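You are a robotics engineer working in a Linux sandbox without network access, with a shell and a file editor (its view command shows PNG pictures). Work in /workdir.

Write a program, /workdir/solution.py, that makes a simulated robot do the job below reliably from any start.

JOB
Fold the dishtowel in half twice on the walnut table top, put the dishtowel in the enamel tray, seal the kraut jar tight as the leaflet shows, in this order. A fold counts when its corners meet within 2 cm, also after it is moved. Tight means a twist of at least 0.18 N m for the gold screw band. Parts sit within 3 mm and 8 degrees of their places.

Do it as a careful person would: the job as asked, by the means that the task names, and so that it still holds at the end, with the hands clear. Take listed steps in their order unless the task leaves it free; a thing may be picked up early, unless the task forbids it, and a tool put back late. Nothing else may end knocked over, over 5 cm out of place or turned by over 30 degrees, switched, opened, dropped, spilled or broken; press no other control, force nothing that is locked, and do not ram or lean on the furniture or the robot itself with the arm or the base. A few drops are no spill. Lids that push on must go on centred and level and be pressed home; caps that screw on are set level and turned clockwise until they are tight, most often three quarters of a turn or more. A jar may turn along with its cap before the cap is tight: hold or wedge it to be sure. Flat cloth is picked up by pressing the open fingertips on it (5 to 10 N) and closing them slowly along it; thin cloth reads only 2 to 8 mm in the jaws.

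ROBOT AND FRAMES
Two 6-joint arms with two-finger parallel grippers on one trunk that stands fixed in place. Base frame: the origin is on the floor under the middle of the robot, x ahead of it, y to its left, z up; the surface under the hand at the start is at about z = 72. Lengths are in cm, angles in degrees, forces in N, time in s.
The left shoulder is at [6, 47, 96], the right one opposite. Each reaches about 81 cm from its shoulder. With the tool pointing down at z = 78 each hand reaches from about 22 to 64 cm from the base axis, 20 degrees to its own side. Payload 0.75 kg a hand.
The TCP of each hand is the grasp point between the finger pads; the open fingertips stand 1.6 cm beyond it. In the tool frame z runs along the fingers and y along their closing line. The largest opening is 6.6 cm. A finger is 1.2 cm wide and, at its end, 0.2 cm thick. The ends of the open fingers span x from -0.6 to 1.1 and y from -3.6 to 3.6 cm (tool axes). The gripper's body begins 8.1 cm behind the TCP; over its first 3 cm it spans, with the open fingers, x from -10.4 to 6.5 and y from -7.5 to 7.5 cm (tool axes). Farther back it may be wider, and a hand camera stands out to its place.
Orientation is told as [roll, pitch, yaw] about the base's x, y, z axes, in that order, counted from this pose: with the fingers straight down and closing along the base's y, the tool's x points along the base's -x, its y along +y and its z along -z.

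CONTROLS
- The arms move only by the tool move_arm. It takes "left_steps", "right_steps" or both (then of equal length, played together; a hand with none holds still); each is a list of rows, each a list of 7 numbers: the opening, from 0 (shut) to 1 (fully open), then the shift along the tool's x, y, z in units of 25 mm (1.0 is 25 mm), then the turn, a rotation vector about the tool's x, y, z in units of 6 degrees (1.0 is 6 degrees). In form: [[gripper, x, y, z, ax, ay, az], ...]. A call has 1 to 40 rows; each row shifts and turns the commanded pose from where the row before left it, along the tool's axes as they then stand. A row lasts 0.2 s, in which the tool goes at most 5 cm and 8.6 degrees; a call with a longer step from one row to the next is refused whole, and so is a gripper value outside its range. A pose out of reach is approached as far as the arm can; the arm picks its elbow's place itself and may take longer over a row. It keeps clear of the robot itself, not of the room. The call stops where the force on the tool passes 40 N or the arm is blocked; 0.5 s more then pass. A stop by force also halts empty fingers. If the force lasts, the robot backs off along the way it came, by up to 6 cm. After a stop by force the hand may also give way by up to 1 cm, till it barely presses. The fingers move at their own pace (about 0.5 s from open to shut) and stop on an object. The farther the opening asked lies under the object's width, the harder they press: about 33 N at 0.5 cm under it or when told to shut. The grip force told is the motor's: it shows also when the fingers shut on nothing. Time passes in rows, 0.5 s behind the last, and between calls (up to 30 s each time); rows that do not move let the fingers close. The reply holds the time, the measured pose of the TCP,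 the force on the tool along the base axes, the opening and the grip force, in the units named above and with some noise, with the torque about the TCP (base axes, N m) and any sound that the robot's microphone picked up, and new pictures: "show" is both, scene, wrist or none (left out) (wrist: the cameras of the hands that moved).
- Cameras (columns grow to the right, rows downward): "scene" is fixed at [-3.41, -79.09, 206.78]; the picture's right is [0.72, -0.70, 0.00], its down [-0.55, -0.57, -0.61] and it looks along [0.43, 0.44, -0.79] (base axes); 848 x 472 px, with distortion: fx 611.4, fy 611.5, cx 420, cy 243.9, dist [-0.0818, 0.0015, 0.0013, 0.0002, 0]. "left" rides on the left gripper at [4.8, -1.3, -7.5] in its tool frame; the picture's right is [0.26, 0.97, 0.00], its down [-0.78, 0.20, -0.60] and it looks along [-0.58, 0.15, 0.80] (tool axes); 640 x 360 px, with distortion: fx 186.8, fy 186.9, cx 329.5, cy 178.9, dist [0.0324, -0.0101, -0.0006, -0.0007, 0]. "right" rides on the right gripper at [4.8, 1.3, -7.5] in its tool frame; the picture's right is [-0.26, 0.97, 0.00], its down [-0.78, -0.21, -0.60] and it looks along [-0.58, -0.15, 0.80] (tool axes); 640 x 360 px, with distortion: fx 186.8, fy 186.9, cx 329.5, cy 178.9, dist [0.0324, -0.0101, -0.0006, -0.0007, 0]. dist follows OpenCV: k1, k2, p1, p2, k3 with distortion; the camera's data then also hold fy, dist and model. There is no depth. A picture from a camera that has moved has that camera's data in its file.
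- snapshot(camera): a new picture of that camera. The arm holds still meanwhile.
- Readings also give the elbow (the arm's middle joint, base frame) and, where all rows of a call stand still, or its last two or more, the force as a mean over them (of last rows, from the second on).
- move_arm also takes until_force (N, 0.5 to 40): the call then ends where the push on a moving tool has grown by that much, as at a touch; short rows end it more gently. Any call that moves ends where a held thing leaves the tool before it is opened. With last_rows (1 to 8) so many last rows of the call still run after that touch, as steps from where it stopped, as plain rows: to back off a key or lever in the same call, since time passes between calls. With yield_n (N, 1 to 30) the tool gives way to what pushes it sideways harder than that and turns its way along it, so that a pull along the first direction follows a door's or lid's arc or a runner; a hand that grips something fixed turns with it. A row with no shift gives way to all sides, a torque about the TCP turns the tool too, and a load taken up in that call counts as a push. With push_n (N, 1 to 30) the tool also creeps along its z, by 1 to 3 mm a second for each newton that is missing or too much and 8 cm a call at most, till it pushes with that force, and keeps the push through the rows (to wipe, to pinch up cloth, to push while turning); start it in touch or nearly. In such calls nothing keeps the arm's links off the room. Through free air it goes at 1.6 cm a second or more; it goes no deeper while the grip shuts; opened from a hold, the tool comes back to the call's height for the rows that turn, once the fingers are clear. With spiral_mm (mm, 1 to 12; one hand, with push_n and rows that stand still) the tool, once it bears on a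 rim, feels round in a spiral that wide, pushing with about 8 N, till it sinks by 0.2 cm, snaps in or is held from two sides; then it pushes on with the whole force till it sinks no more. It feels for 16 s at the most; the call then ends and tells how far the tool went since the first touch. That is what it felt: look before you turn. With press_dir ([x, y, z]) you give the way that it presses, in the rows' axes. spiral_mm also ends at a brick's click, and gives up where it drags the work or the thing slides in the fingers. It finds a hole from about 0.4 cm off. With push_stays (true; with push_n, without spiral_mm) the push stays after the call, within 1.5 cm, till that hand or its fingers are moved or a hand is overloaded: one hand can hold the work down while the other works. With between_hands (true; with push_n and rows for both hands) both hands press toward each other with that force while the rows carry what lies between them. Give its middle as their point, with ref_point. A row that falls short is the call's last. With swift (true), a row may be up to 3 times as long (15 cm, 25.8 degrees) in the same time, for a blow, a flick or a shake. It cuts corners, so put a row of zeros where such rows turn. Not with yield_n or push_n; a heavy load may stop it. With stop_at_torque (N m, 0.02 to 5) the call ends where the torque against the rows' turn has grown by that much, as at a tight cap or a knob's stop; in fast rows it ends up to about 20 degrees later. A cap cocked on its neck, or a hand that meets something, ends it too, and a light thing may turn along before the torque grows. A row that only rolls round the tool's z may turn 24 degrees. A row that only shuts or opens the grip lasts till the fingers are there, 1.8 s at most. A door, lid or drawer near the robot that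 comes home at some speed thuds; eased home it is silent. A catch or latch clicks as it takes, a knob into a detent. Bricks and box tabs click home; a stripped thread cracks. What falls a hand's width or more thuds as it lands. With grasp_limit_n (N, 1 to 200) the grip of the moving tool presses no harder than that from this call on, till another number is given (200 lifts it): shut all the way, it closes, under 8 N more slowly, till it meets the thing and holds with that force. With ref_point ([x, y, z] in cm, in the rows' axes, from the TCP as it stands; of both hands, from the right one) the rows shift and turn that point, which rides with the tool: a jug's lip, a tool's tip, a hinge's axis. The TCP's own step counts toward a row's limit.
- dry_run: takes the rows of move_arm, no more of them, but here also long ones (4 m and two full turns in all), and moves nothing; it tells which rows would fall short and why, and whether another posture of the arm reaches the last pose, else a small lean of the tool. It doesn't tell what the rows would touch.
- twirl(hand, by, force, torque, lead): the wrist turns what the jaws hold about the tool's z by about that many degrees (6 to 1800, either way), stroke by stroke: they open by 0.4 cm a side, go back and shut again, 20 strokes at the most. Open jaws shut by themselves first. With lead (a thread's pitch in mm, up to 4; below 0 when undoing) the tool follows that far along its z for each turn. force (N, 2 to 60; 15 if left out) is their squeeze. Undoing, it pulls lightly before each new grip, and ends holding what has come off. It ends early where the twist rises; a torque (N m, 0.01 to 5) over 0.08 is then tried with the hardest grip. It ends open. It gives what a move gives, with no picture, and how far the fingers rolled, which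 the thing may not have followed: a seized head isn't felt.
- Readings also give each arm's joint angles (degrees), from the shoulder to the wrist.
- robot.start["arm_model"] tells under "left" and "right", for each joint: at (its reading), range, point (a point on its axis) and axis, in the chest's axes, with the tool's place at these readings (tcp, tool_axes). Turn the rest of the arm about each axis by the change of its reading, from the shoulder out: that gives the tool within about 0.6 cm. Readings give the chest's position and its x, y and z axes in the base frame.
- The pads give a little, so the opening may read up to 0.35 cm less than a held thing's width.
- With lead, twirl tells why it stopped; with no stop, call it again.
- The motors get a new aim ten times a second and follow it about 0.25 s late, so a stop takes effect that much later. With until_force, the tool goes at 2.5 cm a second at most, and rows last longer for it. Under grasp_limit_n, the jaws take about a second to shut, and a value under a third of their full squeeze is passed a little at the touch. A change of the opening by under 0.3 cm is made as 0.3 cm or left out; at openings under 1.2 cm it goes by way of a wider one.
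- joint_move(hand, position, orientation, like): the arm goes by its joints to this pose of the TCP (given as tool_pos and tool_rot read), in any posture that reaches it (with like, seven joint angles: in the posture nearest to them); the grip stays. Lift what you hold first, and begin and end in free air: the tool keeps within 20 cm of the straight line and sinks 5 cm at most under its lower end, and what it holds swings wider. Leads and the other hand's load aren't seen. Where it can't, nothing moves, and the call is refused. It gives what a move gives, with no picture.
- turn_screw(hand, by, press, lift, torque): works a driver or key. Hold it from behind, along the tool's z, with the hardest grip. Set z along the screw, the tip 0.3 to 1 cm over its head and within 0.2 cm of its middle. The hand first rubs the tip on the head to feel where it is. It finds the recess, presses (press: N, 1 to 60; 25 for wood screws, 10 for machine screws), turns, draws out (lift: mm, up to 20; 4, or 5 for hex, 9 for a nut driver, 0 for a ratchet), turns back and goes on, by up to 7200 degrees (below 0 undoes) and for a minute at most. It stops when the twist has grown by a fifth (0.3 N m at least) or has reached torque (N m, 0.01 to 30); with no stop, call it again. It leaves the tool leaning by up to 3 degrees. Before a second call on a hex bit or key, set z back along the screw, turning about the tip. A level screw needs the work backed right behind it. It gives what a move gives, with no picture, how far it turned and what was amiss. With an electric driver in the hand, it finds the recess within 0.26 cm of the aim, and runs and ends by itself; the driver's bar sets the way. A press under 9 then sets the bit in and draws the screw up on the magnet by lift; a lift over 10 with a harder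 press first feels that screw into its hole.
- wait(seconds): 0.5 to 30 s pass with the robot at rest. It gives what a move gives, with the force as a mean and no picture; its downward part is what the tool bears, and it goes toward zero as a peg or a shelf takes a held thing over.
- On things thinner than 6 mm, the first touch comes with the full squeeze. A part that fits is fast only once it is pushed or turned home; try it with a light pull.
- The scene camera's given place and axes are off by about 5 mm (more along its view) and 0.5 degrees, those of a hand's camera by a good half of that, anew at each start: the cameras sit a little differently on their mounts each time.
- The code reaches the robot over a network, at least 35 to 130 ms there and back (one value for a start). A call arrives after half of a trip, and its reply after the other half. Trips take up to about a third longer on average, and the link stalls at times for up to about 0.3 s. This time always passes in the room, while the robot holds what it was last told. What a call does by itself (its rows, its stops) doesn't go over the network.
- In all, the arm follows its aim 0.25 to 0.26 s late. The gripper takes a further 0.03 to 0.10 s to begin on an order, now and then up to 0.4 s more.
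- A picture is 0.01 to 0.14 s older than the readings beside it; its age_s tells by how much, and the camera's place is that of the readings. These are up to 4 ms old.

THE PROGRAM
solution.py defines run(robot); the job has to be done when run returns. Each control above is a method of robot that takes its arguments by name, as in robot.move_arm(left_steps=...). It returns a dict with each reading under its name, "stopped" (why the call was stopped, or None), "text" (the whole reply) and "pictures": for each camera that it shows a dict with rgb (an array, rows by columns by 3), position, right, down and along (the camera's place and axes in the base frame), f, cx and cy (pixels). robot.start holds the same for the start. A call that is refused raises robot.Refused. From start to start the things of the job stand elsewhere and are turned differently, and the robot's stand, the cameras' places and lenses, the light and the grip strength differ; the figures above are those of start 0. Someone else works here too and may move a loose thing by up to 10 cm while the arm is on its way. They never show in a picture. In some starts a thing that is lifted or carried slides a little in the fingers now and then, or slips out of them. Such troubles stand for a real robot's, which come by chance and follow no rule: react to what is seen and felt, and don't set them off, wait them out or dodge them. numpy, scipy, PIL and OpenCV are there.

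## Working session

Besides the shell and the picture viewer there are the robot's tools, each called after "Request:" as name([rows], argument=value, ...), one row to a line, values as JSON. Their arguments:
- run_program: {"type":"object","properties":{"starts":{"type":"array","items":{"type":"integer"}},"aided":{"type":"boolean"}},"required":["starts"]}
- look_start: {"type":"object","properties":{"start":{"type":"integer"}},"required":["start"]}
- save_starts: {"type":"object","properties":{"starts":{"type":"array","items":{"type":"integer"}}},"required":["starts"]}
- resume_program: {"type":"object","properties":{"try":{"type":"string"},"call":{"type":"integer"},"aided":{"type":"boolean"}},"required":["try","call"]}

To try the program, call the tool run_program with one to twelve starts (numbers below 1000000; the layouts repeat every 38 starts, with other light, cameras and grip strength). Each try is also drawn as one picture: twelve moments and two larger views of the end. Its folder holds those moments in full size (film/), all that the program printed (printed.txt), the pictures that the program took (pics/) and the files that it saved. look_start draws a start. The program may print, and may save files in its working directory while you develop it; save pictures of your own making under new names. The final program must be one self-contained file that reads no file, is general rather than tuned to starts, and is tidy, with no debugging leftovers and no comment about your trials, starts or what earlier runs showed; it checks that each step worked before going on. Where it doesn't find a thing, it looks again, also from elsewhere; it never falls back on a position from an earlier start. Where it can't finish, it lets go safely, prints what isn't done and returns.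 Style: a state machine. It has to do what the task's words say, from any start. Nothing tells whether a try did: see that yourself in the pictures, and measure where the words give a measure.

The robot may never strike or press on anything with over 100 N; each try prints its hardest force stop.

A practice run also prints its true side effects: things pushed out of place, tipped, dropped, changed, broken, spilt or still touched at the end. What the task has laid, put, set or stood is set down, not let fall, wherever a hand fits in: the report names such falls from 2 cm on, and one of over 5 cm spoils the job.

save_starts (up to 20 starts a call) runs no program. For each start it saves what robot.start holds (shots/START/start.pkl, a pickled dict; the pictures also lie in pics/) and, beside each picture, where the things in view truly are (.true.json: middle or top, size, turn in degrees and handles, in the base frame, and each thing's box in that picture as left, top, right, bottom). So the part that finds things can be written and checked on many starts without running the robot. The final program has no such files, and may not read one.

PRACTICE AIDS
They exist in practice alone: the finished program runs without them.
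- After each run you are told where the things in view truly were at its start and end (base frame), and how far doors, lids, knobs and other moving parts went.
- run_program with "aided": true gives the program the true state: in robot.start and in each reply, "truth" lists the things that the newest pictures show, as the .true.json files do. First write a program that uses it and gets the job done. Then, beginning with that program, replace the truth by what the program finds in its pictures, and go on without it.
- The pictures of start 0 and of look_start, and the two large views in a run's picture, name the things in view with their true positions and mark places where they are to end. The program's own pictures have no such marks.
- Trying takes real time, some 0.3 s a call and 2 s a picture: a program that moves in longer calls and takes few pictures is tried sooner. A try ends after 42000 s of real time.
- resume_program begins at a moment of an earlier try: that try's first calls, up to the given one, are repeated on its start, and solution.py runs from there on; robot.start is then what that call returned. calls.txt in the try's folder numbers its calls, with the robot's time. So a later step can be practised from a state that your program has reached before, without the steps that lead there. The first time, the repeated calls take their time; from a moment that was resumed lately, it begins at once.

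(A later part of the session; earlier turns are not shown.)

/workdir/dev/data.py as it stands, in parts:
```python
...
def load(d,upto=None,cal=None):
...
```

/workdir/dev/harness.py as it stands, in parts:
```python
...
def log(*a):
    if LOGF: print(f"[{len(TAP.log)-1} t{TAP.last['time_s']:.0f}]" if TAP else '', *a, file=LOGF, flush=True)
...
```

Request:
run_program(starts=[0,2,3,4,5,6,7,10,11,13,14,20], aided=true)

```text
start 0: the program ran to its end; ended at 96 s after 40 calls; force stops 0; side effects: kraut towel is still touched; picture: runs/040_start0/film.png
truly, at the start (base frame, cm): dishtowel middle [50.9, -5.1, 72.1], its own corners [[35.7, 15.8, 72.1], [35.7, -24.4, 72.1], [65.5, -25.4, 72.1], [65.4, 14.9, 72.1]], 100% lying open; walnut table top top [64.0, -3.0, 72.0], turned -90.0 degrees; enamel tray top [62.4, -41.7, 72.4], turned -114.0 degrees; kraut jar middle [67.7, 20.4, 77.7], turned 87.0 degrees; stoneware pickle weight middle [48.4, 36.5, 73.0], turned -60.0 degrees; orange jar gasket middle [68.4, 36.6, 74.4], turned -96.0 degrees; white airlock lid middle [50.7, 22.9, 73.0], turned -70.0 degrees; black rubber bung middle [50.1, 29.0, 72.9], turned 98.0 degrees; clear airlock chamber middle [40.1, 34.4, 74.5], turned 155.0 degrees; green airlock bell middle [57.9, 23.4, 73.5], turned -62.0 degrees; gold screw band middle [53.5, 51.2, 72.9], turned 62.0 degrees; red airlock cap middle [41.9, 31.6, 72.8], turned -80.0 degrees
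truly, at the end (base frame, cm): dishtowel middle [48.4, -3.2, 72.2], its own corners [[38.8, 18.5, 72.1], [34.1, -21.4, 72.1], [59.3, -23.9, 72.1], [60.8, 16.2, 72.1]], 85% lying open; walnut table top top [64.0, -3.0, 72.0], turned -90.0 degrees; enamel tray top [62.4, -41.7, 72.4], turned -114.0 degrees; kraut jar middle [67.7, 20.4, 77.7], turned 87.0 degrees; stoneware pickle weight middle [48.4, 36.5, 73.0], turned -60.0 degrees; orange jar gasket middle [68.4, 36.6, 74.4], turned -96.0 degrees; white airlock lid middle [50.7, 22.9, 73.0], turned -70.0 degrees; black rubber bung middle [50.1, 29.0, 72.9], turned 98.0 degrees; clear airlock chamber middle [40.1, 34.4, 74.5], turned 155.0 degrees; green airlock bell middle [57.9, 23.4, 73.5], turned -62.0 degrees; gold screw band middle [53.5, 51.2, 72.9], turned 62.0 degrees; red airlock cap middle [41.9, 31.6, 72.8], turned -80.0 degrees; enamel tray middle [62.4, -41.7, 73.2], turned -114.0 degrees; airlock parts board middle [62.5, 37.3, 73.5], turned -96.0 degrees; kraut jar leaflet middle [85.0, 5.3, 85.3], turned -86.0 degrees
Not done: fold the dishtowel once; fold it a second time; lay it in the tray; seal the jar

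start 2: the program ran to its end; ended at 117 s after 40 calls; force stops 0; side effects: kraut towel is still touched; picture: runs/040_start2/film.png
truly, at the start (base frame, cm): dishtowel middle [43.9, -9.4, 72.1], its own corners [[29.8, 12.3, 72.1], [27.8, -27.9, 72.1], [57.4, -30.4, 72.1], [59.4, 9.8, 72.1]], 100% lying open; walnut table top top [59.0, -8.0, 72.0], turned -90.0 degrees; enamel tray top [50.6, -46.4, 72.4], turned -73.0 degrees; kraut jar middle [61.9, 19.6, 77.7], turned -152.0 degrees; stoneware pickle weight middle [36.6, 20.6, 73.0], turned -141.0 degrees; orange jar gasket middle [62.1, 35.1, 74.4], turned -114.0 degrees; white airlock lid middle [34.6, 28.0, 73.0], turned 180.0 degrees; black rubber bung middle [44.6, 16.0, 72.9], turned -178.0 degrees; clear airlock chamber middle [61.9, 41.9, 74.5], turned 108.0 degrees; green airlock bell middle [39.9, 37.5, 73.5], turned 55.0 degrees; gold screw band middle [45.7, 24.5, 72.9], turned -113.0 degrees; red airlock cap middle [29.9, 17.8, 72.8], turned -28.0 degrees; airlock parts board middle [56.7, 37.5, 73.5], turned -114.0 degrees
truly, at the end (base frame, cm): dishtowel middle [43.3, -9.9, 72.2], its own corners [[34.8, 13.1, 72.1], [26.9, -26.1, 72.1], [51.2, -32.1, 72.1], [59.0, 7.2, 72.1]], 89% lying open; walnut table top top [59.0, -8.0, 72.0], turned -90.0 degrees; enamel tray top [50.6, -46.4, 72.4], turned -73.0 degrees; kraut jar middle [61.9, 19.6, 77.7], turned -152.0 degrees; stoneware pickle weight middle [36.6, 20.6, 73.0], turned -141.0 degrees; orange jar gasket middle [62.1, 35.1, 74.4], turned -114.0 degrees; white airlock lid middle [34.6, 28.0, 73.0], turned 180.0 degrees; black rubber bung middle [44.6, 16.0, 72.9], turned -178.0 degrees; clear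 airlock chamber middle [61.9, 41.9, 74.5], turned 108.0 degrees; green airlock bell middle [39.9, 37.5, 73.5], turned 55.0 degrees; gold screw band middle [45.7, 24.5, 72.9], turned -113.0 degrees; red airlock cap middle [29.9, 17.8, 72.8], turned -28.0 degrees; enamel tray middle [50.6, -46.4, 73.2], turned -73.0 degrees; airlock parts board middle [56.7, 37.5, 73.5], turned -114.0 degrees; kraut jar leaflet middle [81.4, 5.7, 85.3], turned -93.0 degrees
Not done: fold the dishtowel once; fold it a second time; lay it in the tray; seal the jar

start 3: the program ran to its end; ended at 115 s after 36 calls; force stops 0; side effects: kraut towel is still touched; picture: runs/040_start3/film.png
truly, at the start (base frame, cm): dishtowel middle [45.9, -0.1, 72.1], its own corners [[30.7, 20.8, 72.1], [30.7, -19.4, 72.1], [60.5, -20.4, 72.1], [60.4, 19.9, 72.1]], 100% lying open; walnut table top top [59.0, 2.0, 72.0], turned -90.0 degrees; enamel tray top [50.7, -34.0, 72.4], turned -96.0 degrees; kraut jar middle [51.0, 30.5, 77.7], turned 166.0 degrees; stoneware pickle weight middle [61.9, 26.5, 73.0], turned 3.0 degrees; orange jar gasket middle [57.7, 45.5, 74.4], turned -96.0 degrees; white airlock lid middle [37.8, 30.6, 73.0], turned 128.0 degrees; black rubber bung middle [65.6, 43.7, 72.9], turned 84.0 degrees; clear airlock chamber middle [51.9, 51.9, 74.5], turned 129.0 degrees; green airlock bell middle [69.7, 31.0, 73.5], turned -70.0 degrees; gold screw band middle [33.9, 46.8, 72.9], turned -153.0 degrees; red airlock cap middle [29.0, 31.0, 72.8], turned -39.0 degrees; airlock parts board middle [51.7, 46.2, 73.5], turned -96.0 degrees; enamel tray middle [50.7, -34.0, 73.2], turned -96.0 degrees
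truly, at the end (base frame, cm): dishtowel middle [44.6, -0.7, 72.2], its own corners [[38.3, 22.6, 72.1], [27.8, -16.0, 72.1], [49.8, -22.8, 72.1], [62.0, 14.9, 72.1]], 86% lying open; walnut table top top [59.0, 2.0, 72.0], turned -90.0 degrees; enamel tray top [50.7, -34.0, 72.4], turned -96.0 degrees; kraut jar middle [51.0, 30.5, 77.7], turned 166.0 degrees; stoneware pickle weight middle [61.9, 26.5, 73.0], turned 3.0 degrees; orange jar gasket middle [57.7, 45.5, 74.4], turned -96.0 degrees; white airlock lid middle [37.8, 30.6, 73.0], turned 128.0 degrees; black rubber bung middle [65.6, 43.7, 72.9], turned 84.0 degrees; clear airlock chamber middle [51.9, 51.9, 74.5], turned 129.0 degrees; green airlock bell middle [69.7, 31.0, 73.5], turned -70.0 degrees; gold screw band middle [33.9, 46.8, 72.9], turned -153.0 degrees; red airlock cap middle [29.0, 31.0, 72.8], turned -39.0 degrees; enamel tray middle [50.7, -34.0, 73.2], turned -96.0 degrees; kraut jar leaflet middle [77.6, 4.2, 85.3], turned -92.0 degrees; airlock parts board middle [51.7, 46.2, 73.5], turned -96.0 degrees
Not done: fold the dishtowel once; fold it a second time; lay it in the tray; seal the jar

start 4: the program ran to its end; ended at 92 s after 39 calls; force stops 0; side effects: kraut towel is still touched; picture: runs/040_start4/film.png
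truly, at the start (base frame, cm): dishtowel middle [45.9, -0.1, 72.1], its own corners [[30.7, 20.8, 72.1], [30.7, -19.4, 72.1], [60.5, -20.4, 72.1], [60.4, 19.9, 72.1]], 100% lying open; walnut table top top [59.0, 2.0, 72.0], turned -90.0 degrees; enamel tray top [53.2, -38.2, 72.4], turned -89.0 degrees; kraut jar middle [56.6, 25.5, 77.7], turned -81.0 degrees; stoneware pickle weight middle [52.5, 33.8, 73.0], turned -3.0 degrees; orange jar gasket middle [54.8, 43.5, 74.4], turned -103.0 degrees; white airlock lid middle [45.5, 31.3, 73.0], turned -146.0 degrees; black rubber bung middle [62.1, 48.4, 72.9], turned -80.0 degrees; clear airlock chamber middle [25.9, 31.7, 74.5], turned 35.0 degrees; green airlock bell middle [66.7, 26.1, 73.5], turned 24.0 degrees; gold screw band middle [35.3, 25.6, 72.9], turned -27.0 degrees; red airlock cap middle [34.6, 40.8, 72.8], turned 49.0 degrees; airlock parts board middle [49.0, 44.8, 73.5], turned -103.0 degrees
truly, at the end (base frame, cm): dishtowel middle [45.2, -0.4, 72.2], its own corners [[34.9, 21.9, 72.1], [29.9, -18.0, 72.1], [55.0, -21.7, 72.1], [60.1, 17.8, 72.1]], 91% lying open; enamel tray top [53.2, -38.2, 72.4], turned -89.0 degrees; kraut jar middle [56.6, 25.5, 77.7], turned -81.0 degrees; stoneware pickle weight middle [52.5, 33.8, 73.0], turned -3.0 degrees; orange jar gasket middle [54.8, 43.5, 74.4], turned -103.0 degrees; white airlock lid middle [45.5, 31.3, 73.0], turned -146.0 degrees; black rubber bung middle [62.1, 48.4, 72.9], turned -80.0 degrees; clear airlock chamber middle [25.9, 31.7, 74.5], turned 35.0 degrees; green airlock bell middle [66.7, 26.1, 73.5], turned 24.0 degrees; gold screw band middle [35.3, 25.6, 72.9], turned -27.0 degrees; red airlock cap middle [34.6, 40.8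, 72.8], turned 49.0 degrees; enamel tray middle [53.2, -38.2, 73.2], turned -89.0 degrees; airlock parts board middle [49.0, 44.8, 73.5], turned -103.0 degrees; kraut jar leaflet middle [78.2, -3.0, 85.3], turned -98.0 degrees
Not done: fold the dishtowel once; fold it a second time; lay it in the tray; seal the jar

start 5: the program ran to its end; ended at 274 s after 111 calls; force stops 0; side effects: none; picture: runs/040_start5/film.png
truly, at the start (base frame, cm): dishtowel middle [44.2, -0.2, 72.1], its own corners [[28.0, 20.0, 72.1], [29.8, -20.1, 72.1], [59.5, -19.8, 72.1], [57.7, 20.4, 72.1]], 100% lying open; walnut table top top [59.0, 2.0, 72.0], turned -90.0 degrees; kraut jar middle [52.9, 33.0, 77.7], turned -90.0 degrees; stoneware pickle weight middle [45.3, 54.7, 73.0], turned -55.0 degrees; orange jar gasket middle [56.5, 43.0, 74.4], turned -90.0 degrees; white airlock lid middle [66.5, 47.4, 73.0], turned -114.0 degrees; black rubber bung middle [51.9, 49.0, 72.9], turned -23.0 degrees; clear airlock chamber middle [37.5, 26.7, 74.5], turned 41.0 degrees; green airlock bell middle [72.1, 30.7, 73.5], turned 37.0 degrees; gold screw band middle [28.6, 36.0, 72.9], turned 167.0 degrees; red airlock cap middle [40.9, 24.5, 72.8], turned 122.0 degrees; airlock parts board middle [50.5, 43.0, 73.5], turned -90.0 degrees; kraut jar leaflet middle [75.6, -0.2, 85.3], turned -83.0 degrees
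truly, at the end (base frame, cm): dishtowel middle [39.0, -0.8, 72.2], its own corners [[21.9, 16.7, 71.6], [30.1, -22.4, 72.1], [55.1, -17.9, 72.1], [48.3, 21.4, 72.1]], 93% lying open; walnut table top top [59.0, 2.0, 72.0], turned -90.0 degrees; enamel tray top [56.0, -38.0, 72.4], turned -95.0 degrees; kraut jar middle [52.9, 33.0, 77.7], turned -90.0 degrees; stoneware pickle weight middle [45.3, 54.7, 73.0], turned -55.0 degrees; orange jar gasket middle [56.5, 43.0, 74.4], turned -90.0 degrees; white airlock lid middle [66.5, 47.4, 73.0], turned -114.0 degrees; black rubber bung middle [51.9, 49.0, 72.9], turned -23.0 degrees; clear airlock chamber middle [37.5, 26.7, 74.5], turned 41.0 degrees; green airlock bell middle [72.1, 30.7, 73.5], turned 37.0 degrees; gold screw band middle [28.6, 36.0, 72.9], turned 167.0 degrees; red airlock cap middle [40.9, 24.5, 72.8], turned 122.0 degrees; airlock parts board middle [50.5, 43.0, 73.5], turned -90.0 degrees; enamel tray middle [56.0, -38.0, 73.2], turned -95.0 degrees
trials: the towel is not where it was
find_towel: the towel is not where it was
find_towel: the towel is not where it was
find_towel: the towel is not where it was
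trials: the towel is not where it was
find_towel: the towel is not where it was
Not done: fold the dishtowel once; fold it a second time; lay it in the tray; seal the jar

start 6: the program ran to its end; ended at 107 s after 36 calls; force stops 0; side effects: kraut towel is still touched; picture: runs/040_start6/film.png
truly, at the start (base frame, cm): dishtowel middle [46.9, -5.9, 72.1], its own corners [[30.7, 14.3, 72.1], [32.5, -25.8, 72.1], [62.2, -25.6, 72.1], [60.4, 14.6, 72.1]], 100% lying open; walnut table top top [59.0, -3.0, 72.0], turned -90.0 degrees; enamel tray top [43.9, -43.5, 72.4], turned -79.0 degrees; kraut jar middle [60.3, 21.4, 77.7], turned -77.0 degrees; stoneware pickle weight middle [38.5, 21.3, 73.0], turned -180.0 degrees; orange jar gasket middle [56.0, 38.3, 74.4], turned -87.0 degrees; white airlock lid middle [49.0, 20.5, 73.0], turned -34.0 degrees; black rubber bung middle [44.9, 28.9, 72.9], turned 150.0 degrees; clear airlock chamber middle [33.4, 28.0, 74.5], turned -162.0 degrees; green airlock bell middle [51.1, 46.0, 73.5], turned 124.0 degrees; gold screw band middle [31.7, 35.8, 72.9], turned 151.0 degrees; red airlock cap middle [64.4, 34.2, 72.8], turned 137.0 degrees; airlock parts board middle [50.0, 38.0, 73.5], turned -87.0 degrees
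truly, at the end (base frame, cm): dishtowel middle [45.4, -6.4, 72.2], its own corners [[31.9, 13.5, 72.1], [33.6, -26.5, 72.1], [57.8, -26.0, 72.1], [56.2, 14.1, 72.1]], 87% lying open; walnut table top top [59.0, -3.0, 72.0], turned -90.0 degrees; enamel tray top [43.9, -43.5, 72.4], turned -79.0 degrees; kraut jar middle [60.3, 21.4, 77.7], turned -77.0 degrees; orange jar gasket middle [56.0, 38.3, 74.4], turned -87.0 degrees; white airlock lid middle [49.0, 20.5, 73.0], turned -34.0 degrees; black rubber bung middle [44.9, 28.9, 72.9], turned 150.0 degrees; green airlock bell middle [51.1, 46.0, 73.5], turned 124.0 degrees; red airlock cap middle [64.4, 34.2, 72.8], turned 137.0 degrees; enamel tray middle [43.9, -43.5, 73.2], turned -79.0 degrees; airlock parts board middle [50.0, 38.0, 73.5], turned -87.0 degrees; kraut jar leaflet middle [79.4, 10.6, 85.3], turned -89.0 degrees
Not done: fold the dishtowel once; fold it a second time; lay it in the tray; seal the jar

start 7: the program ran to its end; ended at 105 s after 36 calls; force stops 0; side effects: kraut towel is still touched; picture: runs/040_start7/film.png
truly, at the start (base frame, cm): dishtowel middle [43.4, 0.2, 72.1], its own corners [[28.6, 21.4, 72.1], [27.9, -18.8, 72.1], [57.6, -20.4, 72.1], [58.2, 19.9, 72.1]], 100% lying open; walnut table top top [59.0, 2.0, 72.0], turned -90.0 degrees; enamel tray top [50.2, -39.2, 72.4], turned -117.0 degrees; kraut jar middle [49.4, 30.0, 77.7], turned -2.0 degrees; stoneware pickle weight middle [69.2, 40.2, 73.0], turned -7.0 degrees; orange jar gasket middle [56.4, 45.1, 74.4], turned -78.0 degrees; white airlock lid middle [38.8, 27.2, 73.0], turned -108.0 degrees; black rubber bung middle [53.3, 35.7, 73.1], turned 38.0 degrees; clear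 airlock chamber middle [31.0, 42.7, 74.5], turned 58.0 degrees; green airlock bell middle [27.3, 33.3, 73.5], turned 139.0 degrees; gold screw band middle [28.1, 26.1, 72.9], turned -152.0 degrees; red airlock cap middle [67.7, 29.9, 72.8], turned 64.0 degrees; airlock parts board middle [50.5, 43.9, 73.5], turned -78.0 degrees; enamel tray middle [50.2, -39.2, 73.2], turned -117.0 degrees
truly, at the end (base frame, cm): dishtowel middle [42.9, 0.4, 72.2], its own corners [[31.3, 21.9, 72.1], [29.1, -18.2, 72.1], [53.0, -20.7, 72.1], [56.2, 19.2, 72.1]], 88% lying open; walnut table top top [59.0, 2.0, 72.0], turned -90.0 degrees; enamel tray top [50.2, -39.2, 72.4], turned -117.0 degrees; kraut jar middle [49.4, 30.0, 77.7], turned -2.0 degrees; stoneware pickle weight middle [69.2, 40.2, 73.0], turned -7.0 degrees; orange jar gasket middle [56.4, 45.1, 74.4], turned -78.0 degrees; clear airlock chamber middle [31.0, 42.7, 74.5], turned 58.0 degrees; gold screw band middle [28.1, 26.1, 72.9], turned -152.0 degrees; red airlock cap middle [67.7, 29.9, 72.8], turned 64.0 degrees; enamel tray middle [50.2, -39.2, 73.2], turned -117.0 degrees; airlock parts board middle [50.5, 43.9, 73.5], turned -78.0 degrees; kraut jar leaflet middle [78.2, 2.7, 85.3], turned -82.0 degrees
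Not done: fold the dishtowel once; fold it a second time; lay it in the tray; seal the jar

start 10: the program ran to its end; ended at 115 s after 41 calls; force stops 0; side effects: kraut towel is still touched; picture: runs/040_start10/film.png
truly, at the start (base frame, cm): dishtowel middle [45.9, -10.1, 72.1], its own corners [[30.7, 10.8, 72.1], [30.7, -29.4, 72.1], [60.5, -30.4, 72.1], [60.4, 9.9, 72.1]], 100% lying open; walnut table top top [59.0, -8.0, 72.0], turned -90.0 degrees; enamel tray top [50.4, -49.0, 72.4], turned -66.0 degrees; kraut jar middle [44.1, 16.7, 77.7], turned -30.0 degrees; stoneware pickle weight middle [53.8, 22.5, 73.0], turned 139.0 degrees; orange jar gasket middle [59.9, 33.3, 74.4], turned -89.0 degrees; white airlock lid middle [26.7, 32.0, 73.0], turned 91.0 degrees; black rubber bung middle [58.6, 40.2, 72.9], turned 90.0 degrees; clear airlock chamber middle [39.6, 26.2, 74.5], turned -128.0 degrees; green airlock bell middle [62.0, 44.8, 73.5], turned 84.0 degrees; gold screw band middle [31.3, 17.8, 72.9], turned 173.0 degrees; red airlock cap middle [35.8, 36.4, 72.8], turned -174.0 degrees; airlock parts board middle [53.9, 33.2, 73.5], turned -89.0 degrees
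truly, at the end (base frame, cm): dishtowel middle [44.0, -9.9, 72.2], its own corners [[29.2, 9.7, 72.1], [34.4, -30.2, 72.1], [57.8, -29.1, 72.1], [52.9, 10.8, 72.1]], 85% lying open; enamel tray top [50.4, -49.0, 72.4], turned -66.0 degrees; kraut jar middle [44.1, 16.7, 77.7], turned -30.0 degrees; stoneware pickle weight middle [53.8, 22.5, 73.0], turned 139.0 degrees; orange jar gasket middle [59.9, 33.3, 74.4], turned -89.0 degrees; white airlock lid middle [26.7, 32.0, 73.0], turned 91.0 degrees; black rubber bung middle [58.6, 40.2, 72.9], turned 90.0 degrees; clear airlock chamber middle [39.6, 26.2, 74.5], turned -128.0 degrees; green airlock bell middle [62.0, 44.8, 73.5], turned 84.0 degrees; gold screw band middle [31.3, 17.8, 72.9], turned 173.0 degrees; red airlock cap middle [35.8, 36.4, 72.8], turned -174.0 degrees; enamel tray middle [50.4, -49.0, 73.2], turned -66.0 degrees; airlock parts board middle [53.9, 33.2, 73.5], turned -89.0 degrees; kraut jar leaflet middle [81.3, -2.4, 85.3], turned -92.0 degrees
Not done: fold the dishtowel once; fold it a second time; lay it in the tray; seal the jar

start 11: the program ran to its end; ended at 167 s after 70 calls; force stops 0; side effects: kraut towel is still touched; picture: runs/040_start11/film.png
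truly, at the start (base frame, cm): dishtowel middle [40.9, -5.1, 72.1], its own corners [[25.7, 15.8, 72.1], [25.7, -24.4, 72.1], [55.5, -25.4, 72.1], [55.4, 14.9, 72.1]], 100% lying open; walnut table top top [54.0, -3.0, 72.0], turned -90.0 degrees; enamel tray top [53.4, -42.0, 72.4], turned -64.0 degrees; kraut jar middle [50.2, 23.0, 77.7], turned -82.0 degrees; stoneware pickle weight middle [34.5, 34.6, 73.0], turned -134.0 degrees; orange jar gasket middle [59.2, 39.2, 74.4], turned -124.0 degrees; white airlock lid middle [30.5, 24.7, 73.0], turned 24.0 degrees; black rubber bung middle [32.7, 16.5, 72.9], turned 171.0 degrees; clear airlock chamber middle [44.3, 17.7, 73.6], turned 1.0 degrees; green airlock bell middle [60.6, 24.2, 73.5], turned -45.0 degrees; gold screw band middle [36.4, 43.7, 72.9], turned 162.0 degrees; red airlock cap middle [37.3, 21.2, 72.8], turned 2.0 degrees; kraut jar leaflet middle [74.2, -0.6, 85.3], turned -94.0 degrees; airlock parts board middle [54.3, 42.5, 73.5], turned -124.0 degrees
truly, at the end (base frame, cm): dishtowel middle [37.2, -5.4, 72.3], its own corners [[25.8, 16.9, 72.1], [23.3, -23.0, 72.1], [46.6, -26.7, 72.1], [50.9, 13.0, 72.1]], 86% lying open; walnut table top top [54.0, -3.0, 72.0], turned -90.0 degrees; enamel tray top [53.4, -42.0, 72.4], turned -64.0 degrees; kraut jar middle [50.2, 23.0, 77.7], turned -82.0 degrees; stoneware pickle weight middle [34.5, 34.6, 73.0], turned -134.0 degrees; orange jar gasket middle [59.2, 39.2, 74.4], turned -124.0 degrees; white airlock lid middle [30.5, 24.7, 73.0], turned 24.0 degrees; black rubber bung middle [32.1, 20.0, 72.9], turned -154.0 degrees; clear airlock chamber middle [26.1, 22.3, 73.6], turned 39.0 degrees; green airlock bell middle [60.6, 24.2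, 73.5], turned -45.0 degrees; gold screw band middle [36.4, 43.7, 72.9], turned 162.0 degrees; red airlock cap middle [37.3, 21.2, 72.8], turned 2.0 degrees; enamel tray middle [53.4, -42.0, 73.2], turned -64.0 degrees; airlock parts board middle [54.3, 42.5, 73.5], turned -124.0 degrees; kraut jar leaflet middle [74.2, -0.6, 85.3], turned -94.0 degrees
Not done: fold the dishtowel once; fold it a second time; lay it in the tray; seal the jar

start 13: the program ran to its end; ended at 138 s after 54 calls; force stops 0; side effects: kraut towel is still touched; picture: runs/040_start13/film.png
truly, at the start (base frame, cm): dishtowel middle [41.0, -5.1, 72.1], its own corners [[25.7, 15.8, 72.1], [25.8, -24.4, 72.1], [55.5, -25.4, 72.1], [55.4, 14.9, 72.1]], 100% lying open; walnut table top top [54.0, -3.0, 72.0], turned -90.0 degrees; kraut jar middle [50.3, 21.0, 77.7], turned -96.0 degrees; stoneware pickle weight middle [53.9, 29.7, 73.0], turned -98.0 degrees; orange jar gasket middle [62.3, 44.4, 74.4], turned -69.0 degrees; white airlock lid middle [38.5, 21.5, 73.0], turned -90.0 degrees; black rubber bung middle [42.5, 16.4, 72.9], turned 11.0 degrees; clear airlock chamber middle [36.3, 45.3, 74.5], turned -61.0 degrees; green airlock bell middle [23.6, 38.3, 73.5], turned -63.0 degrees; gold screw band middle [28.8, 21.1, 72.9], turned -162.0 degrees; red airlock cap middle [37.4, 34.6, 72.8], turned -117.0 degrees; airlock parts board middle [56.7, 42.3, 73.5], turned -69.0 degrees
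truly, at the end (base frame, cm): dishtowel middle [37.0, -4.3, 72.4], its own corners [[27.5, 18.2, 72.1], [23.5, -21.8, 72.1], [47.1, -25.9, 72.3], [48.5, 14.2, 72.1]], 81% lying open; walnut table top top [54.0, -3.0, 72.0], turned -90.0 degrees; enamel tray top [46.4, -44.2, 72.4], turned -101.0 degrees; kraut jar middle [50.3, 21.0, 77.7], turned -96.0 degrees; stoneware pickle weight middle [53.9, 29.7, 73.0], turned -98.0 degrees; orange jar gasket middle [62.3, 44.4, 74.4], turned -69.0 degrees; white airlock lid middle [38.5, 21.5, 73.0], turned -90.0 degrees; black rubber bung middle [41.8, 40.1, 72.9], turned 8.0 degrees; clear airlock chamber middle [36.3, 45.3, 74.5], turned -61.0 degrees; green airlock bell middle [23.6, 38.3, 73.5], turned -63.0 degrees; gold screw band middle [28.8, 21.1, 72.9], turned -162.0 degrees; red airlock cap middle [37.4, 34.6, 72.8], turned -117.0 degrees; enamel tray middle [46.4, -44.2, 73.2], turned -101.0 degrees; airlock parts board middle [56.7, 42.3, 73.5], turned -69.0 degrees; kraut jar leaflet middle [77.3, 7.0, 85.3], turned -89.0 degrees
Not done: fold the dishtowel once; fold it a second time; lay it in the tray; seal the jar

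start 14: the program ran to its end; ended at 109 s after 36 calls; force stops 0; side effects: kraut towel is still touched; picture: runs/040_start14/film.png
truly, at the start (base frame, cm): dishtowel middle [47.4, -1.5, 72.1], its own corners [[32.1, 19.4, 72.1], [32.1, -20.8, 72.1], [61.8, -21.8, 72.1], [61.8, 18.4, 72.1]], 100% lying open; walnut table top top [59.0, 2.0, 72.0], turned -90.0 degrees; enamel tray top [54.0, -38.2, 72.4], turned -117.0 degrees; kraut jar middle [50.1, 29.1, 77.7], turned -71.0 degrees; stoneware pickle weight middle [67.7, 33.8, 73.0], turned -110.0 degrees; orange jar gasket middle [56.5, 43.0, 74.4], turned -90.0 degrees; white airlock lid middle [60.8, 32.5, 73.0], turned 98.0 degrees; black rubber bung middle [62.9, 40.4, 72.9], turned -159.0 degrees; clear airlock chamber middle [26.3, 29.6, 74.5], turned 118.0 degrees; green airlock bell middle [36.7, 33.7, 73.5], turned 156.0 degrees; gold screw band middle [55.5, 55.7, 72.9], turned -122.0 degrees; red airlock cap middle [37.7, 24.5, 72.8], turned -49.0 degrees; airlock parts board middle [50.5, 43.0, 73.5], turned -90.0 degrees
truly, at the end (base frame, cm): dishtowel middle [46.3, -1.2, 72.2], its own corners [[31.2, 18.4, 72.1], [35.7, -21.3, 72.1], [60.4, -20.3, 72.1], [56.0, 19.6, 72.1]], 88% lying open; walnut table top top [59.0, 2.0, 72.0], turned -90.0 degrees; enamel tray top [54.0, -38.2, 72.4], turned -117.0 degrees; kraut jar middle [50.1, 29.1, 77.7], turned -71.0 degrees; stoneware pickle weight middle [67.7, 33.8, 73.0], turned -110.0 degrees; orange jar gasket middle [56.5, 43.0, 74.4], turned -90.0 degrees; white airlock lid middle [60.8, 32.5, 73.0], turned 98.0 degrees; black rubber bung middle [62.9, 40.4, 72.9], turned -159.0 degrees; clear airlock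 chamber middle [26.3, 29.6, 74.5], turned 118.0 degrees; green airlock bell middle [36.7, 33.7, 73.5], turned 156.0 degrees; gold screw band middle [55.5, 55.7, 72.9], turned -122.0 degrees; red airlock cap middle [37.7, 24.5, 72.8], turned -49.0 degrees; enamel tray middle [54.0, -38.2, 73.2], turned -117.0 degrees; airlock parts board middle [50.5, 43.0, 73.5], turned -90.0 degrees; kraut jar leaflet middle [79.4, 4.9, 85.3], turned -91.0 degrees
Not done: fold the dishtowel once; fold it a second time; lay it in the tray; seal the jar

start 20: the program ran to its end; ended at 104 s after 37 calls; force stops 0; side effects: kraut towel is still touched; picture: runs/040_start20/film.png
truly, at the start (base frame, cm): dishtowel middle [45.9, 4.9, 72.1], its own corners [[30.7, 25.8, 72.1], [30.7, -14.4, 72.1], [60.5, -15.4, 72.1], [60.4, 24.9, 72.1]], 100% lying open; walnut table top top [59.0, 7.0, 72.0], turned -90.0 degrees; enamel tray top [45.9, -32.4, 72.4], turned -106.0 degrees; kraut jar middle [59.3, 31.0, 77.7], turned -170.0 degrees; stoneware pickle weight middle [44.7, 38.5, 73.0], turned 80.0 degrees; orange jar gasket middle [56.5, 52.2, 74.4], turned -81.0 degrees; white airlock lid middle [45.5, 30.6, 73.0], turned -162.0 degrees; black rubber bung middle [66.3, 49.0, 72.9], turned -157.0 degrees; clear airlock chamber middle [47.7, 53.7, 75.5], turned -105.0 degrees; green airlock bell middle [52.8, 42.5, 73.5], turned -118.0 degrees; gold screw band middle [32.0, 38.6, 72.9], turned -81.0 degrees; red airlock cap middle [34.1, 49.6, 72.8], turned 153.0 degrees; airlock parts board middle [50.6, 51.3, 73.5], turned -81.0 degrees; enamel tray middle [45.9, -32.4, 73.2], turned -106.0 degrees
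truly, at the end (base frame, cm): dishtowel middle [46.0, 4.7, 72.3], its own corners [[32.0, 24.4, 72.1], [34.6, -15.4, 72.1], [58.3, -14.7, 72.1], [56.8, 25.1, 72.1]], 86% lying open; enamel tray top [45.9, -32.4, 72.4], turned -106.0 degrees; kraut jar middle [59.3, 31.0, 77.7], turned -170.0 degrees; stoneware pickle weight middle [44.7, 38.5, 73.0], turned 80.0 degrees; orange jar gasket middle [56.5, 52.2, 74.4], turned -81.0 degrees; white airlock lid middle [45.5, 30.6, 73.0], turned -162.0 degrees; black rubber bung middle [66.3, 49.0, 72.9], turned -157.0 degrees; clear airlock chamber middle [47.7, 53.7, 75.5], turned -105.0 degrees; green airlock bell middle [52.8, 42.5, 73.5], turned -118.0 degrees; gold screw band middle [32.0, 38.6, 72.9], turned -81.0 degrees; red airlock cap middle [34.1, 49.6, 72.8], turned 153.0 degrees; enamel tray middle [45.9, -32.4, 73.2], turned -106.0 degrees; kraut jar leaflet middle [75.5, 20.9, 85.3], turned -90.0 degrees; airlock parts board middle [50.6, 51.3, 73.5], turned -81.0 degrees
Not done: fold the dishtowel once; fold it a second time; lay it in the tray; seal the jar
```

```bash
cd /workdir; r=$(ls runs | tail -1 | cut -c1-3); for d in runs/${r}_*; do echo $d; grep -E "TRIAL|TROUBLE|Error" $d/log.txt | cut -d' ' -f4- ; done
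```

```text
runs/040_start0
4.8 L 0 [ 2.2 -2.5] 0.58 12 R 0 [ 2.3 -2.5] 0.49 14 size 29.7 29.8 
5.4 L 0.4 [ 2.5 -2.2] 0.69 14 R -0.4 [ 1.8 -2.8] 0.55 13 size 29.5 29.3 
6.0 L -0.4 [ 1.7 -2.2] 1.51 14 R 0.4 [ 2. -2.] 1.59 14 size 29.3 29.2 stopped in row 3 (left hand): the held thing left the tool; the commanded pose is now the measured one
4.8 L 0.8 [ 1.4 -0.6] 2.43 15 R -0.8 [ 1.3 -2. ] 2.85 12 size 28.8 29.4 stopped in row 2 (right hand): the held thing left the tool; the commanded pose is now the measured one
5.4 L -0.8 [ 2.1 -2. ] 1.6 15 R 0.8 [ 1.8 -2.4] 1.35 14 size 26.2 29.5 stopped in row 3 (right hand): the held thing left the tool; the commanded pose is now the measured one
runs/040_start10
5.4 L 0 [ 2.3 -2.6] 0.7 14 R 0 [ 2.7 -2.3] 0.59 14 size 29.7 29.7 
6.0 L -0.4 [ 1.9 -2.7] 0.63 16 R 0.4 [ 2.5 -1.9] 0.22 12 size 29.5 29.5 
4.8 L 0.4 [ 2.2 -2.4] 0.22 16 R -0.4 [ 2.1 -2. ] 0.63 11 size 29.4 29.1 
5.4 L -0.8 [ 1.7 -3. ] 0.63 14 R 0.8 [ 2.3 -1.9] 0.52 12 size 29.0 29.3 
6.0 L 0.8 [ 2.5 -2.4] 0.74 13 R -0.8 [ 2.8 -2.8] 0.59 12 size 28.6 29.0 
runs/040_start11
6.0 L 0 [ 2.3 -2.8] 0.22 11 R 0 [ 2.5 -2.3] 0.48 11 size 29.7 29.8 
4.8 L 0.4 [ 2.  -2.6] 0.22 12 R -0.4 [ 1.9 -2.5] 0.19 10 size 29.0 29.5 
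5.4 L -0.4 [ 1.7 -2.9] 0.22 12 R 0.4 [ 2.4 -2. ] 0.72 10 size 29.0 29.4 
6.0 L 0.8 [ 2.6 -2.4] 0.24 12 R -0.8 [ 2.1 -2.5] 0.55 11 size 29.1 29.2 
4.8 L -0.8 [ 3.7 -0.3] 1.32 14 R 0.8 [ 1.2 -4.5] 0.19 9 size 29.1 29.0 
runs/040_start13
4.8 L 0 [ 2.3 -2.9] 0.23 12 R 0 [ 2.2 -2.5] 0.21 10 size 29.7 29.7 
5.4 L -0.4 [ 1.7 -3.1] 0.21 13 R 0.4 [ 2.7 -2. ] 0.21 11 size 29.1 29.6 
6.0 L 0.4 [ 1.8 -2.4] 1.18 12 R -0.4 [ 1.8 -2.5] 0.48 10 size 28.4 29.3 
4.8 L -0.8 [ 4.3 -2.1] 0.25 11 R 0.8 [ 2.1 -5. ] 0.21 8 size 28.8 29.3 
5.4 L 0.8 [-0.4 -2.6] 0.23 12 R -0.8 [0. 1.] 0.61 9 size 23.5 23.0 
runs/040_start14
5.4 L 0 [ 2.2 -2.5] 0.47 12 R 0 [ 2.3 -2.6] 0.61 10 size 29.7 29.7 
6.0 L 0.4 [ 2.7 -2.5] 0.18 16 R -0.4 [ 1.3 -2.4] 0.58 13 size 29.5 29.2 
4.8 L -0.4 [ 2.1 -2.5] 0.43 14 R 0.4 [ 2.2 -2.3] 0.65 14 size 29.1 29.4 
5.4 L 0.8 [ 1.3 -1.6] 2.77 17 R -0.8 [ 1.3 -1.4] 2.84 16 size 28.6 29.0 stopped in row 2 (right hand): the held thing left the tool; the commanded pose is now the measured one
6.0 L -0.8 [ 1.4 -2.4] 0.18 16 R 0.8 [ 2.7 -2.1] 0.68 13 size 28.6 29.5 
runs/040_start2
5.4 L 0 [ 2.4 -2.3] 0.42 15 R 0 [ 2.1 -2.6] 0.6 11 size 29.7 29.7 
6.0 L -0.4 [ 2.5 -2.5] 0.87 14 R 0.4 [ 2.4 -2.1] 0.6 11 size 29.2 29.5 
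4.8 L 0.4 [ 2. -1.] 0.21 17 R -0.4 [ 2.1 -2.3] 0.72 14 size 27.8 29.6 
5.4 L -0.8 [ 0.2 -2.5] 0.78 16 R 0.8 [ 2.2 -1.7] 0.6 10 size 27.3 29.0 
6.0 L 0.8 [3.1 0.4] 0.63 16 R -0.8 [ 1.  -3.4] 0.21 10 size 27.5 29.3 
runs/040_start20
6.0 L 0 [ 2.6 -2.5] 0.25 9 R 0 [ 2.2 -2.7] 0.25 14 size 29.7 29.8 
4.8 L -0.4 [ 2.2 -1.7] 0.65 13 R 0.4 [ 2.1 -2.2] 0.76 14 size 28.7 29.3 
5.4 L 0.4 [-0.3 -2.1] 0.76 10 R -0.4 [ 2.3 -2.6] 0.86 17 size 26.0 29.6 
6.0 L -0.8 [ 1.2 -2.3] 0.68 11 R 0.8 [ 2.6 -1.8] 0.25 13 size 27.5 29.4 
4.8 L 0.8 [-1.2 -2.2] 0.68 11 R -0.8 [ 2.2 -3.4] 0.65 14 size 25.8 29.3 
runs/040_start3
6.0 L 0 [ 2.3 -2.5] 0.62 12 R 0 [ 2.2 -2.8] 0.56 13 size 29.7 29.8 
4.8 L 0.4 [ 3.  -2.1] 0.21 15 R -0.4 [ 1.5 -2.9] 0.62 10 size 29.6 29.2 
5.4 L -0.4 [ 2.2 -0.4] 0.48 12 R 0.4 [ 1.8 -2.5] 0.45 12 size 27.4 29.0 
6.0 L 0.8 [ 2.8 -0.8] 0.86 14 R -0.8 [ 7.1 -3. ] 0.24 15 size 27.4 29.1 
4.8 L -0.8 [ 2.6 -1.4] 0.74 13 R 0.8 [-1.3 -2.1] 0.67 13 size 28.7 23.8 
runs/040_start4
4.8 L 0 [ 2.5 -2.4] 0.63 16 R 0 [ 2.4 -2.5] 0.53 15 size 29.7 29.8 
5.4 L -0.4 [ 2.  -2.2] 0.8 14 R 0.4 [ 2.1 -1.7] 0.84 18 size 29.0 28.5 
6.0 L 0.4 [ 1.9 -0.7] 1.46 15 R -0.4 [ 2.1 -2. ] 1.46 12 size 28.0 29.2 stopped in row 3 (right hand): the held thing left the tool; the commanded pose is now the measured one
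4.8 L -0.8 [ 1.3 -0.9] 2.77 15 R 0.8 [ 1.  -1.2] 2.83 14 size 28.7 29.2 stopped in row 2 (right hand): the held thing left the tool; the commanded pose is now the measured one
5.4 L 0.8 [ 2.  -1.9] 1.54 16 R -0.8 [ 1.8 -2. ] 1.41 16 size 29.3 29.1 stopped in row 3 (left hand): the held thing left the tool; the commanded pose is now the measured one
runs/040_start5
5.4 L 0 [ 2.7 -2.2] 0.72 14 R 0 [ 2.3 -2.5] 0.74 14 size 29.7 29.7 
6.0 L 0.4 [ 3. -4.] 0.2 17 R -0.4 [ 1.5 -2.4] 0.2 12 size 28.7 28.9 
4.8 L -0.4 [ 1.7 -2.2] 0.64 15 R 0.4 [ 2.3 -2.3] 0.7 12 size 28.3 29.4 
5.4 L 0.8 [ 4.1 -2.5] 0.62 12 R -0.8 [ 1.9 -2.3] 0.62 12 size 28.8 29.4 
trials the towel is not where it was
find_towel the towel is not where it was
find_towel the towel is not where it was
find_towel the towel is not where it was
5.4 L 0 [-0.6  3.3] 0.0 13 R 0 [ 3.2 -6.4] 0.2 14 size 24.8 28.4 
6.0 L 0.4 [-1.1 -2.3] 0.72 13 R -0.4 [ 4.  -3.3] 0.2 13 size 25.2 29.3 
4.8 L -0.4 [-0.  -2.4] 0.2 13 R 0.4 [ 2.2 -2.3] 0.22 11 size 26.3 29.0 
5.4 L 0.8 [-0.9 -2.1] 0.32 12 R -0.8 [ 1.9 -2.5] 0.2 10 size 25.9 29.1 
trials the towel is not where it was
find_towel the towel is not where it was
runs/040_start6
6.0 L 0 [ 2.4 -2.4] 0.75 15 R 0 [ 2.4 -2.4] 0.75 16 size 29.7 29.7 
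4.8 L -0.4 [ 2.3 -2.6] 0.2 18 R 0.4 [ 2.3 -2.3] 0.68 12 size 29.3 29.5 
5.4 L 0.4 [ 2.3 -2.3] 0.72 14 R -0.4 [ 2.1 -2.4] 0.62 11 size 29.2 29.4 
6.0 L -0.8 [ 2.1 -2.4] 0.9 15 R 0.8 [ 2.6 -1.9] 0.68 16 size 28.7 29.4 
4.8 L 0.8 [ 0.8 -1.7] 0.72 15 R -0.8 [ 2.5 -2.9] 0.7 15 size 26.8 29.6 
runs/040_start7
4.8 L 0 [ 2.3 -2.3] 0.74 14 R 0 [ 2.2 -2.6] 0.62 16 size 29.6 29.7 
5.4 L 0.4 [ 2.6 -2.3] 0.7 15 R -0.4 [ 2.2 -2.5] 0.82 16 size 29.3 29.4 
6.0 L -0.4 [ 2.1 -2.3] 0.74 15 R 0.4 [ 2.5 -1.9] 0.23 15 size 29.1 29.4 
4.8 L 0.8 [ 2.4 -1.4] 0.7 13 R -0.8 [ 2.2 -4. ] 0.82 16 size 28.4 29.5 
5.4 L -0.8 [ 1.5 -2.8] 0.2 13 R 0.8 [-0.4 -2.8] 0.62 16 size 29.3 26.3 
```

```bash
cd /workdir
grep -v STATE runs/036_start31/log.txt | sed -n 10,26p | cut -c1-200; python3 - <<'E'
import cv2,numpy as np,pickle
L=pickle.load(open('runs/036_start31/log.pkl','rb'))
print({t['name']:t for t in L[0][2]['truth']}['dishtowel'],{t['name']:t for t in L[0][2]['truth']}['green airlock bell'])
ims=[(c,L[c][2]['pictures']['left']['rgb'][:,:,::-1]) for c in range(22,34) if L[c][2].get('pictures',{}).get('left')]
print([c for c,_ in ims])
cv2.imwrite('v/a.png',np.vstack([np.hstack([ims[k][1],ims[k+1][1]]) for k in (2,4)]))
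E
```

```text
[23 t85] clearing bell 0.1
[27 t117] low look bell [58.5 13.3 73.4] lean 0 m0.78 err [-0.2  -0.23 -0.11] T0
[34 t125] at grasp 0.1 [-1.15 -0.08  3.7 ] [-0.1 -0.7 -3.2]
[35 t131] gripped 1.93
[36 t132] load [-1.1   0.02  3.72] [ 0.33  0.   -0.94] merit 0.44 w 1.93 bell [58.4 13.3 75.5] lean 1 m0.44 err [ 0.25 -0.42 -0.23] T25
[37 t139] load [-1.13  0.    3.72] [ 0.34  0.   -0.94] merit 0.46 w 1.92 bell [39.8 41.7 75. ] lean 1 m0.46 err [-0.14  0.27 -0.25] T32
[44 t148] plan [-2. -2.] [0, 0] [31. -6.] 90 2.5 8
[49 t163] TROUBLE fold_once the towel is not where it was
[57 t180] TROUBLE find_towel the towel is not to be seen lying open
[65 t198] TROUBLE find_towel the towel is not to be seen lying open
[73 t215] TROUBLE find_towel the towel is not to be seen lying open
[81 t232] TROUBLE find_towel the towel is not to be seen lying open
[89 t250] TROUBLE find_towel the towel is not to be seen lying open
[93 t260]    SHORT right hand row 29 (row 29: joint 2 at its end (1 is at the shoulder); short by 1.1 cm and 0.0 degrees)
[93 t260] Traceback (most recent call last):
  File "solution.py", line 2160, in run
    state = state()
{'name': 'dishtowel', 'centre': [46.9, -4.8, 72.1], 'corners': [[31.3, 15.9, 72.1], [32.0, -24.3, 72.1], [61.7, -24.8, 72.1], [60.7, 11.3, 73.9]], 'top_z': 76.3, 'own_corners': [[31.3, 15.9, 72.1], [32.0, -24.3, 72.1], [61.7, -24.8, 72.1], [58.8, 12.5, 76.3]], 'lies_open': 1.0} {'name': 'green airlock bell', 'centre': [58.7, 13.5, 73.5], 'size': [1.9, 1.9, 3.1], 'yaw': 43.0, 'tilt': 0, 'foot_top_z': [72.0, 75.1]}
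[22, 23, 25, 26, 27]Traceback (most recent call last):
  File "<stdin>", line 6, in <module>
IndexError: list index out of range
```

View /workdir/v/a.png

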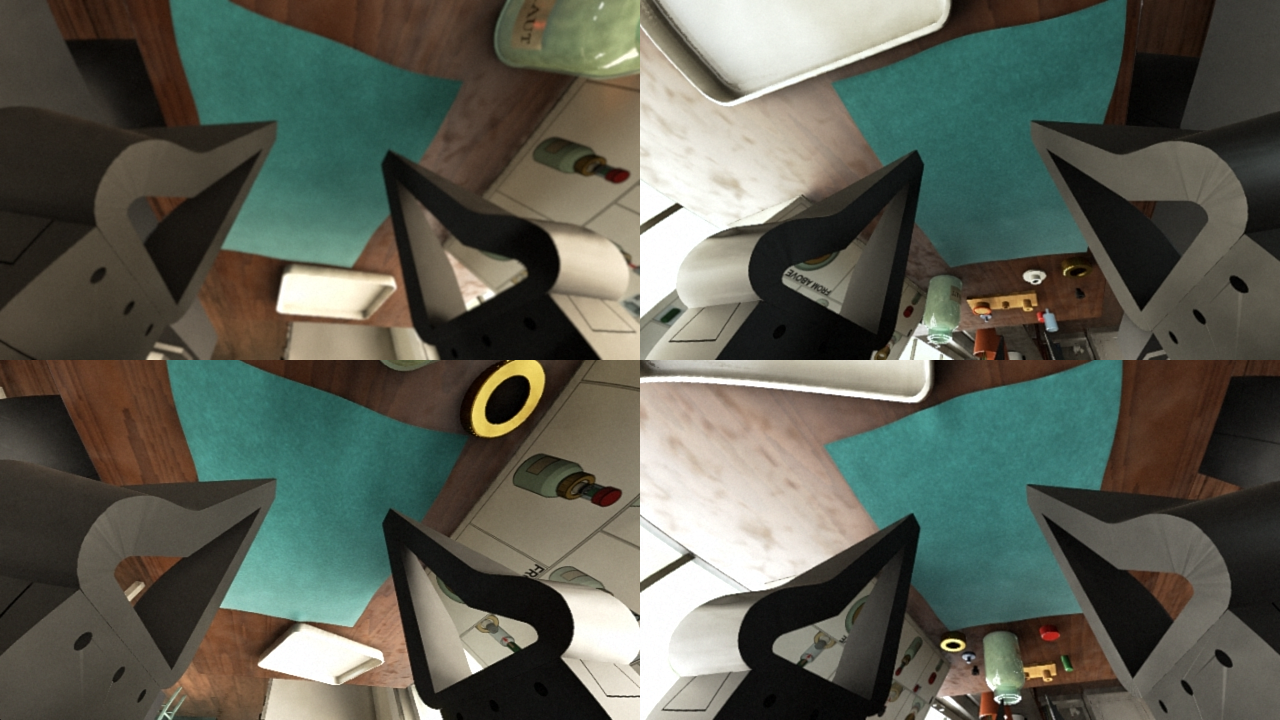

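```bash
cd /workdir; python3 - <<'E'
import cv2,numpy as np,pickle
L=pickle.load(open('runs/036_start31/log.pkl','rb'))
ims=[L[c][2]['pictures']['left']['rgb'][60:260,200:460,::-1] for c in (25,26,27)]
cv2.imwrite('v/a.png',cv2.resize(np.hstack(ims),None,fx=1.6,fy=1.6,interpolation=cv2.INTER_CUBIC))
E
```

```text
(no output)
```

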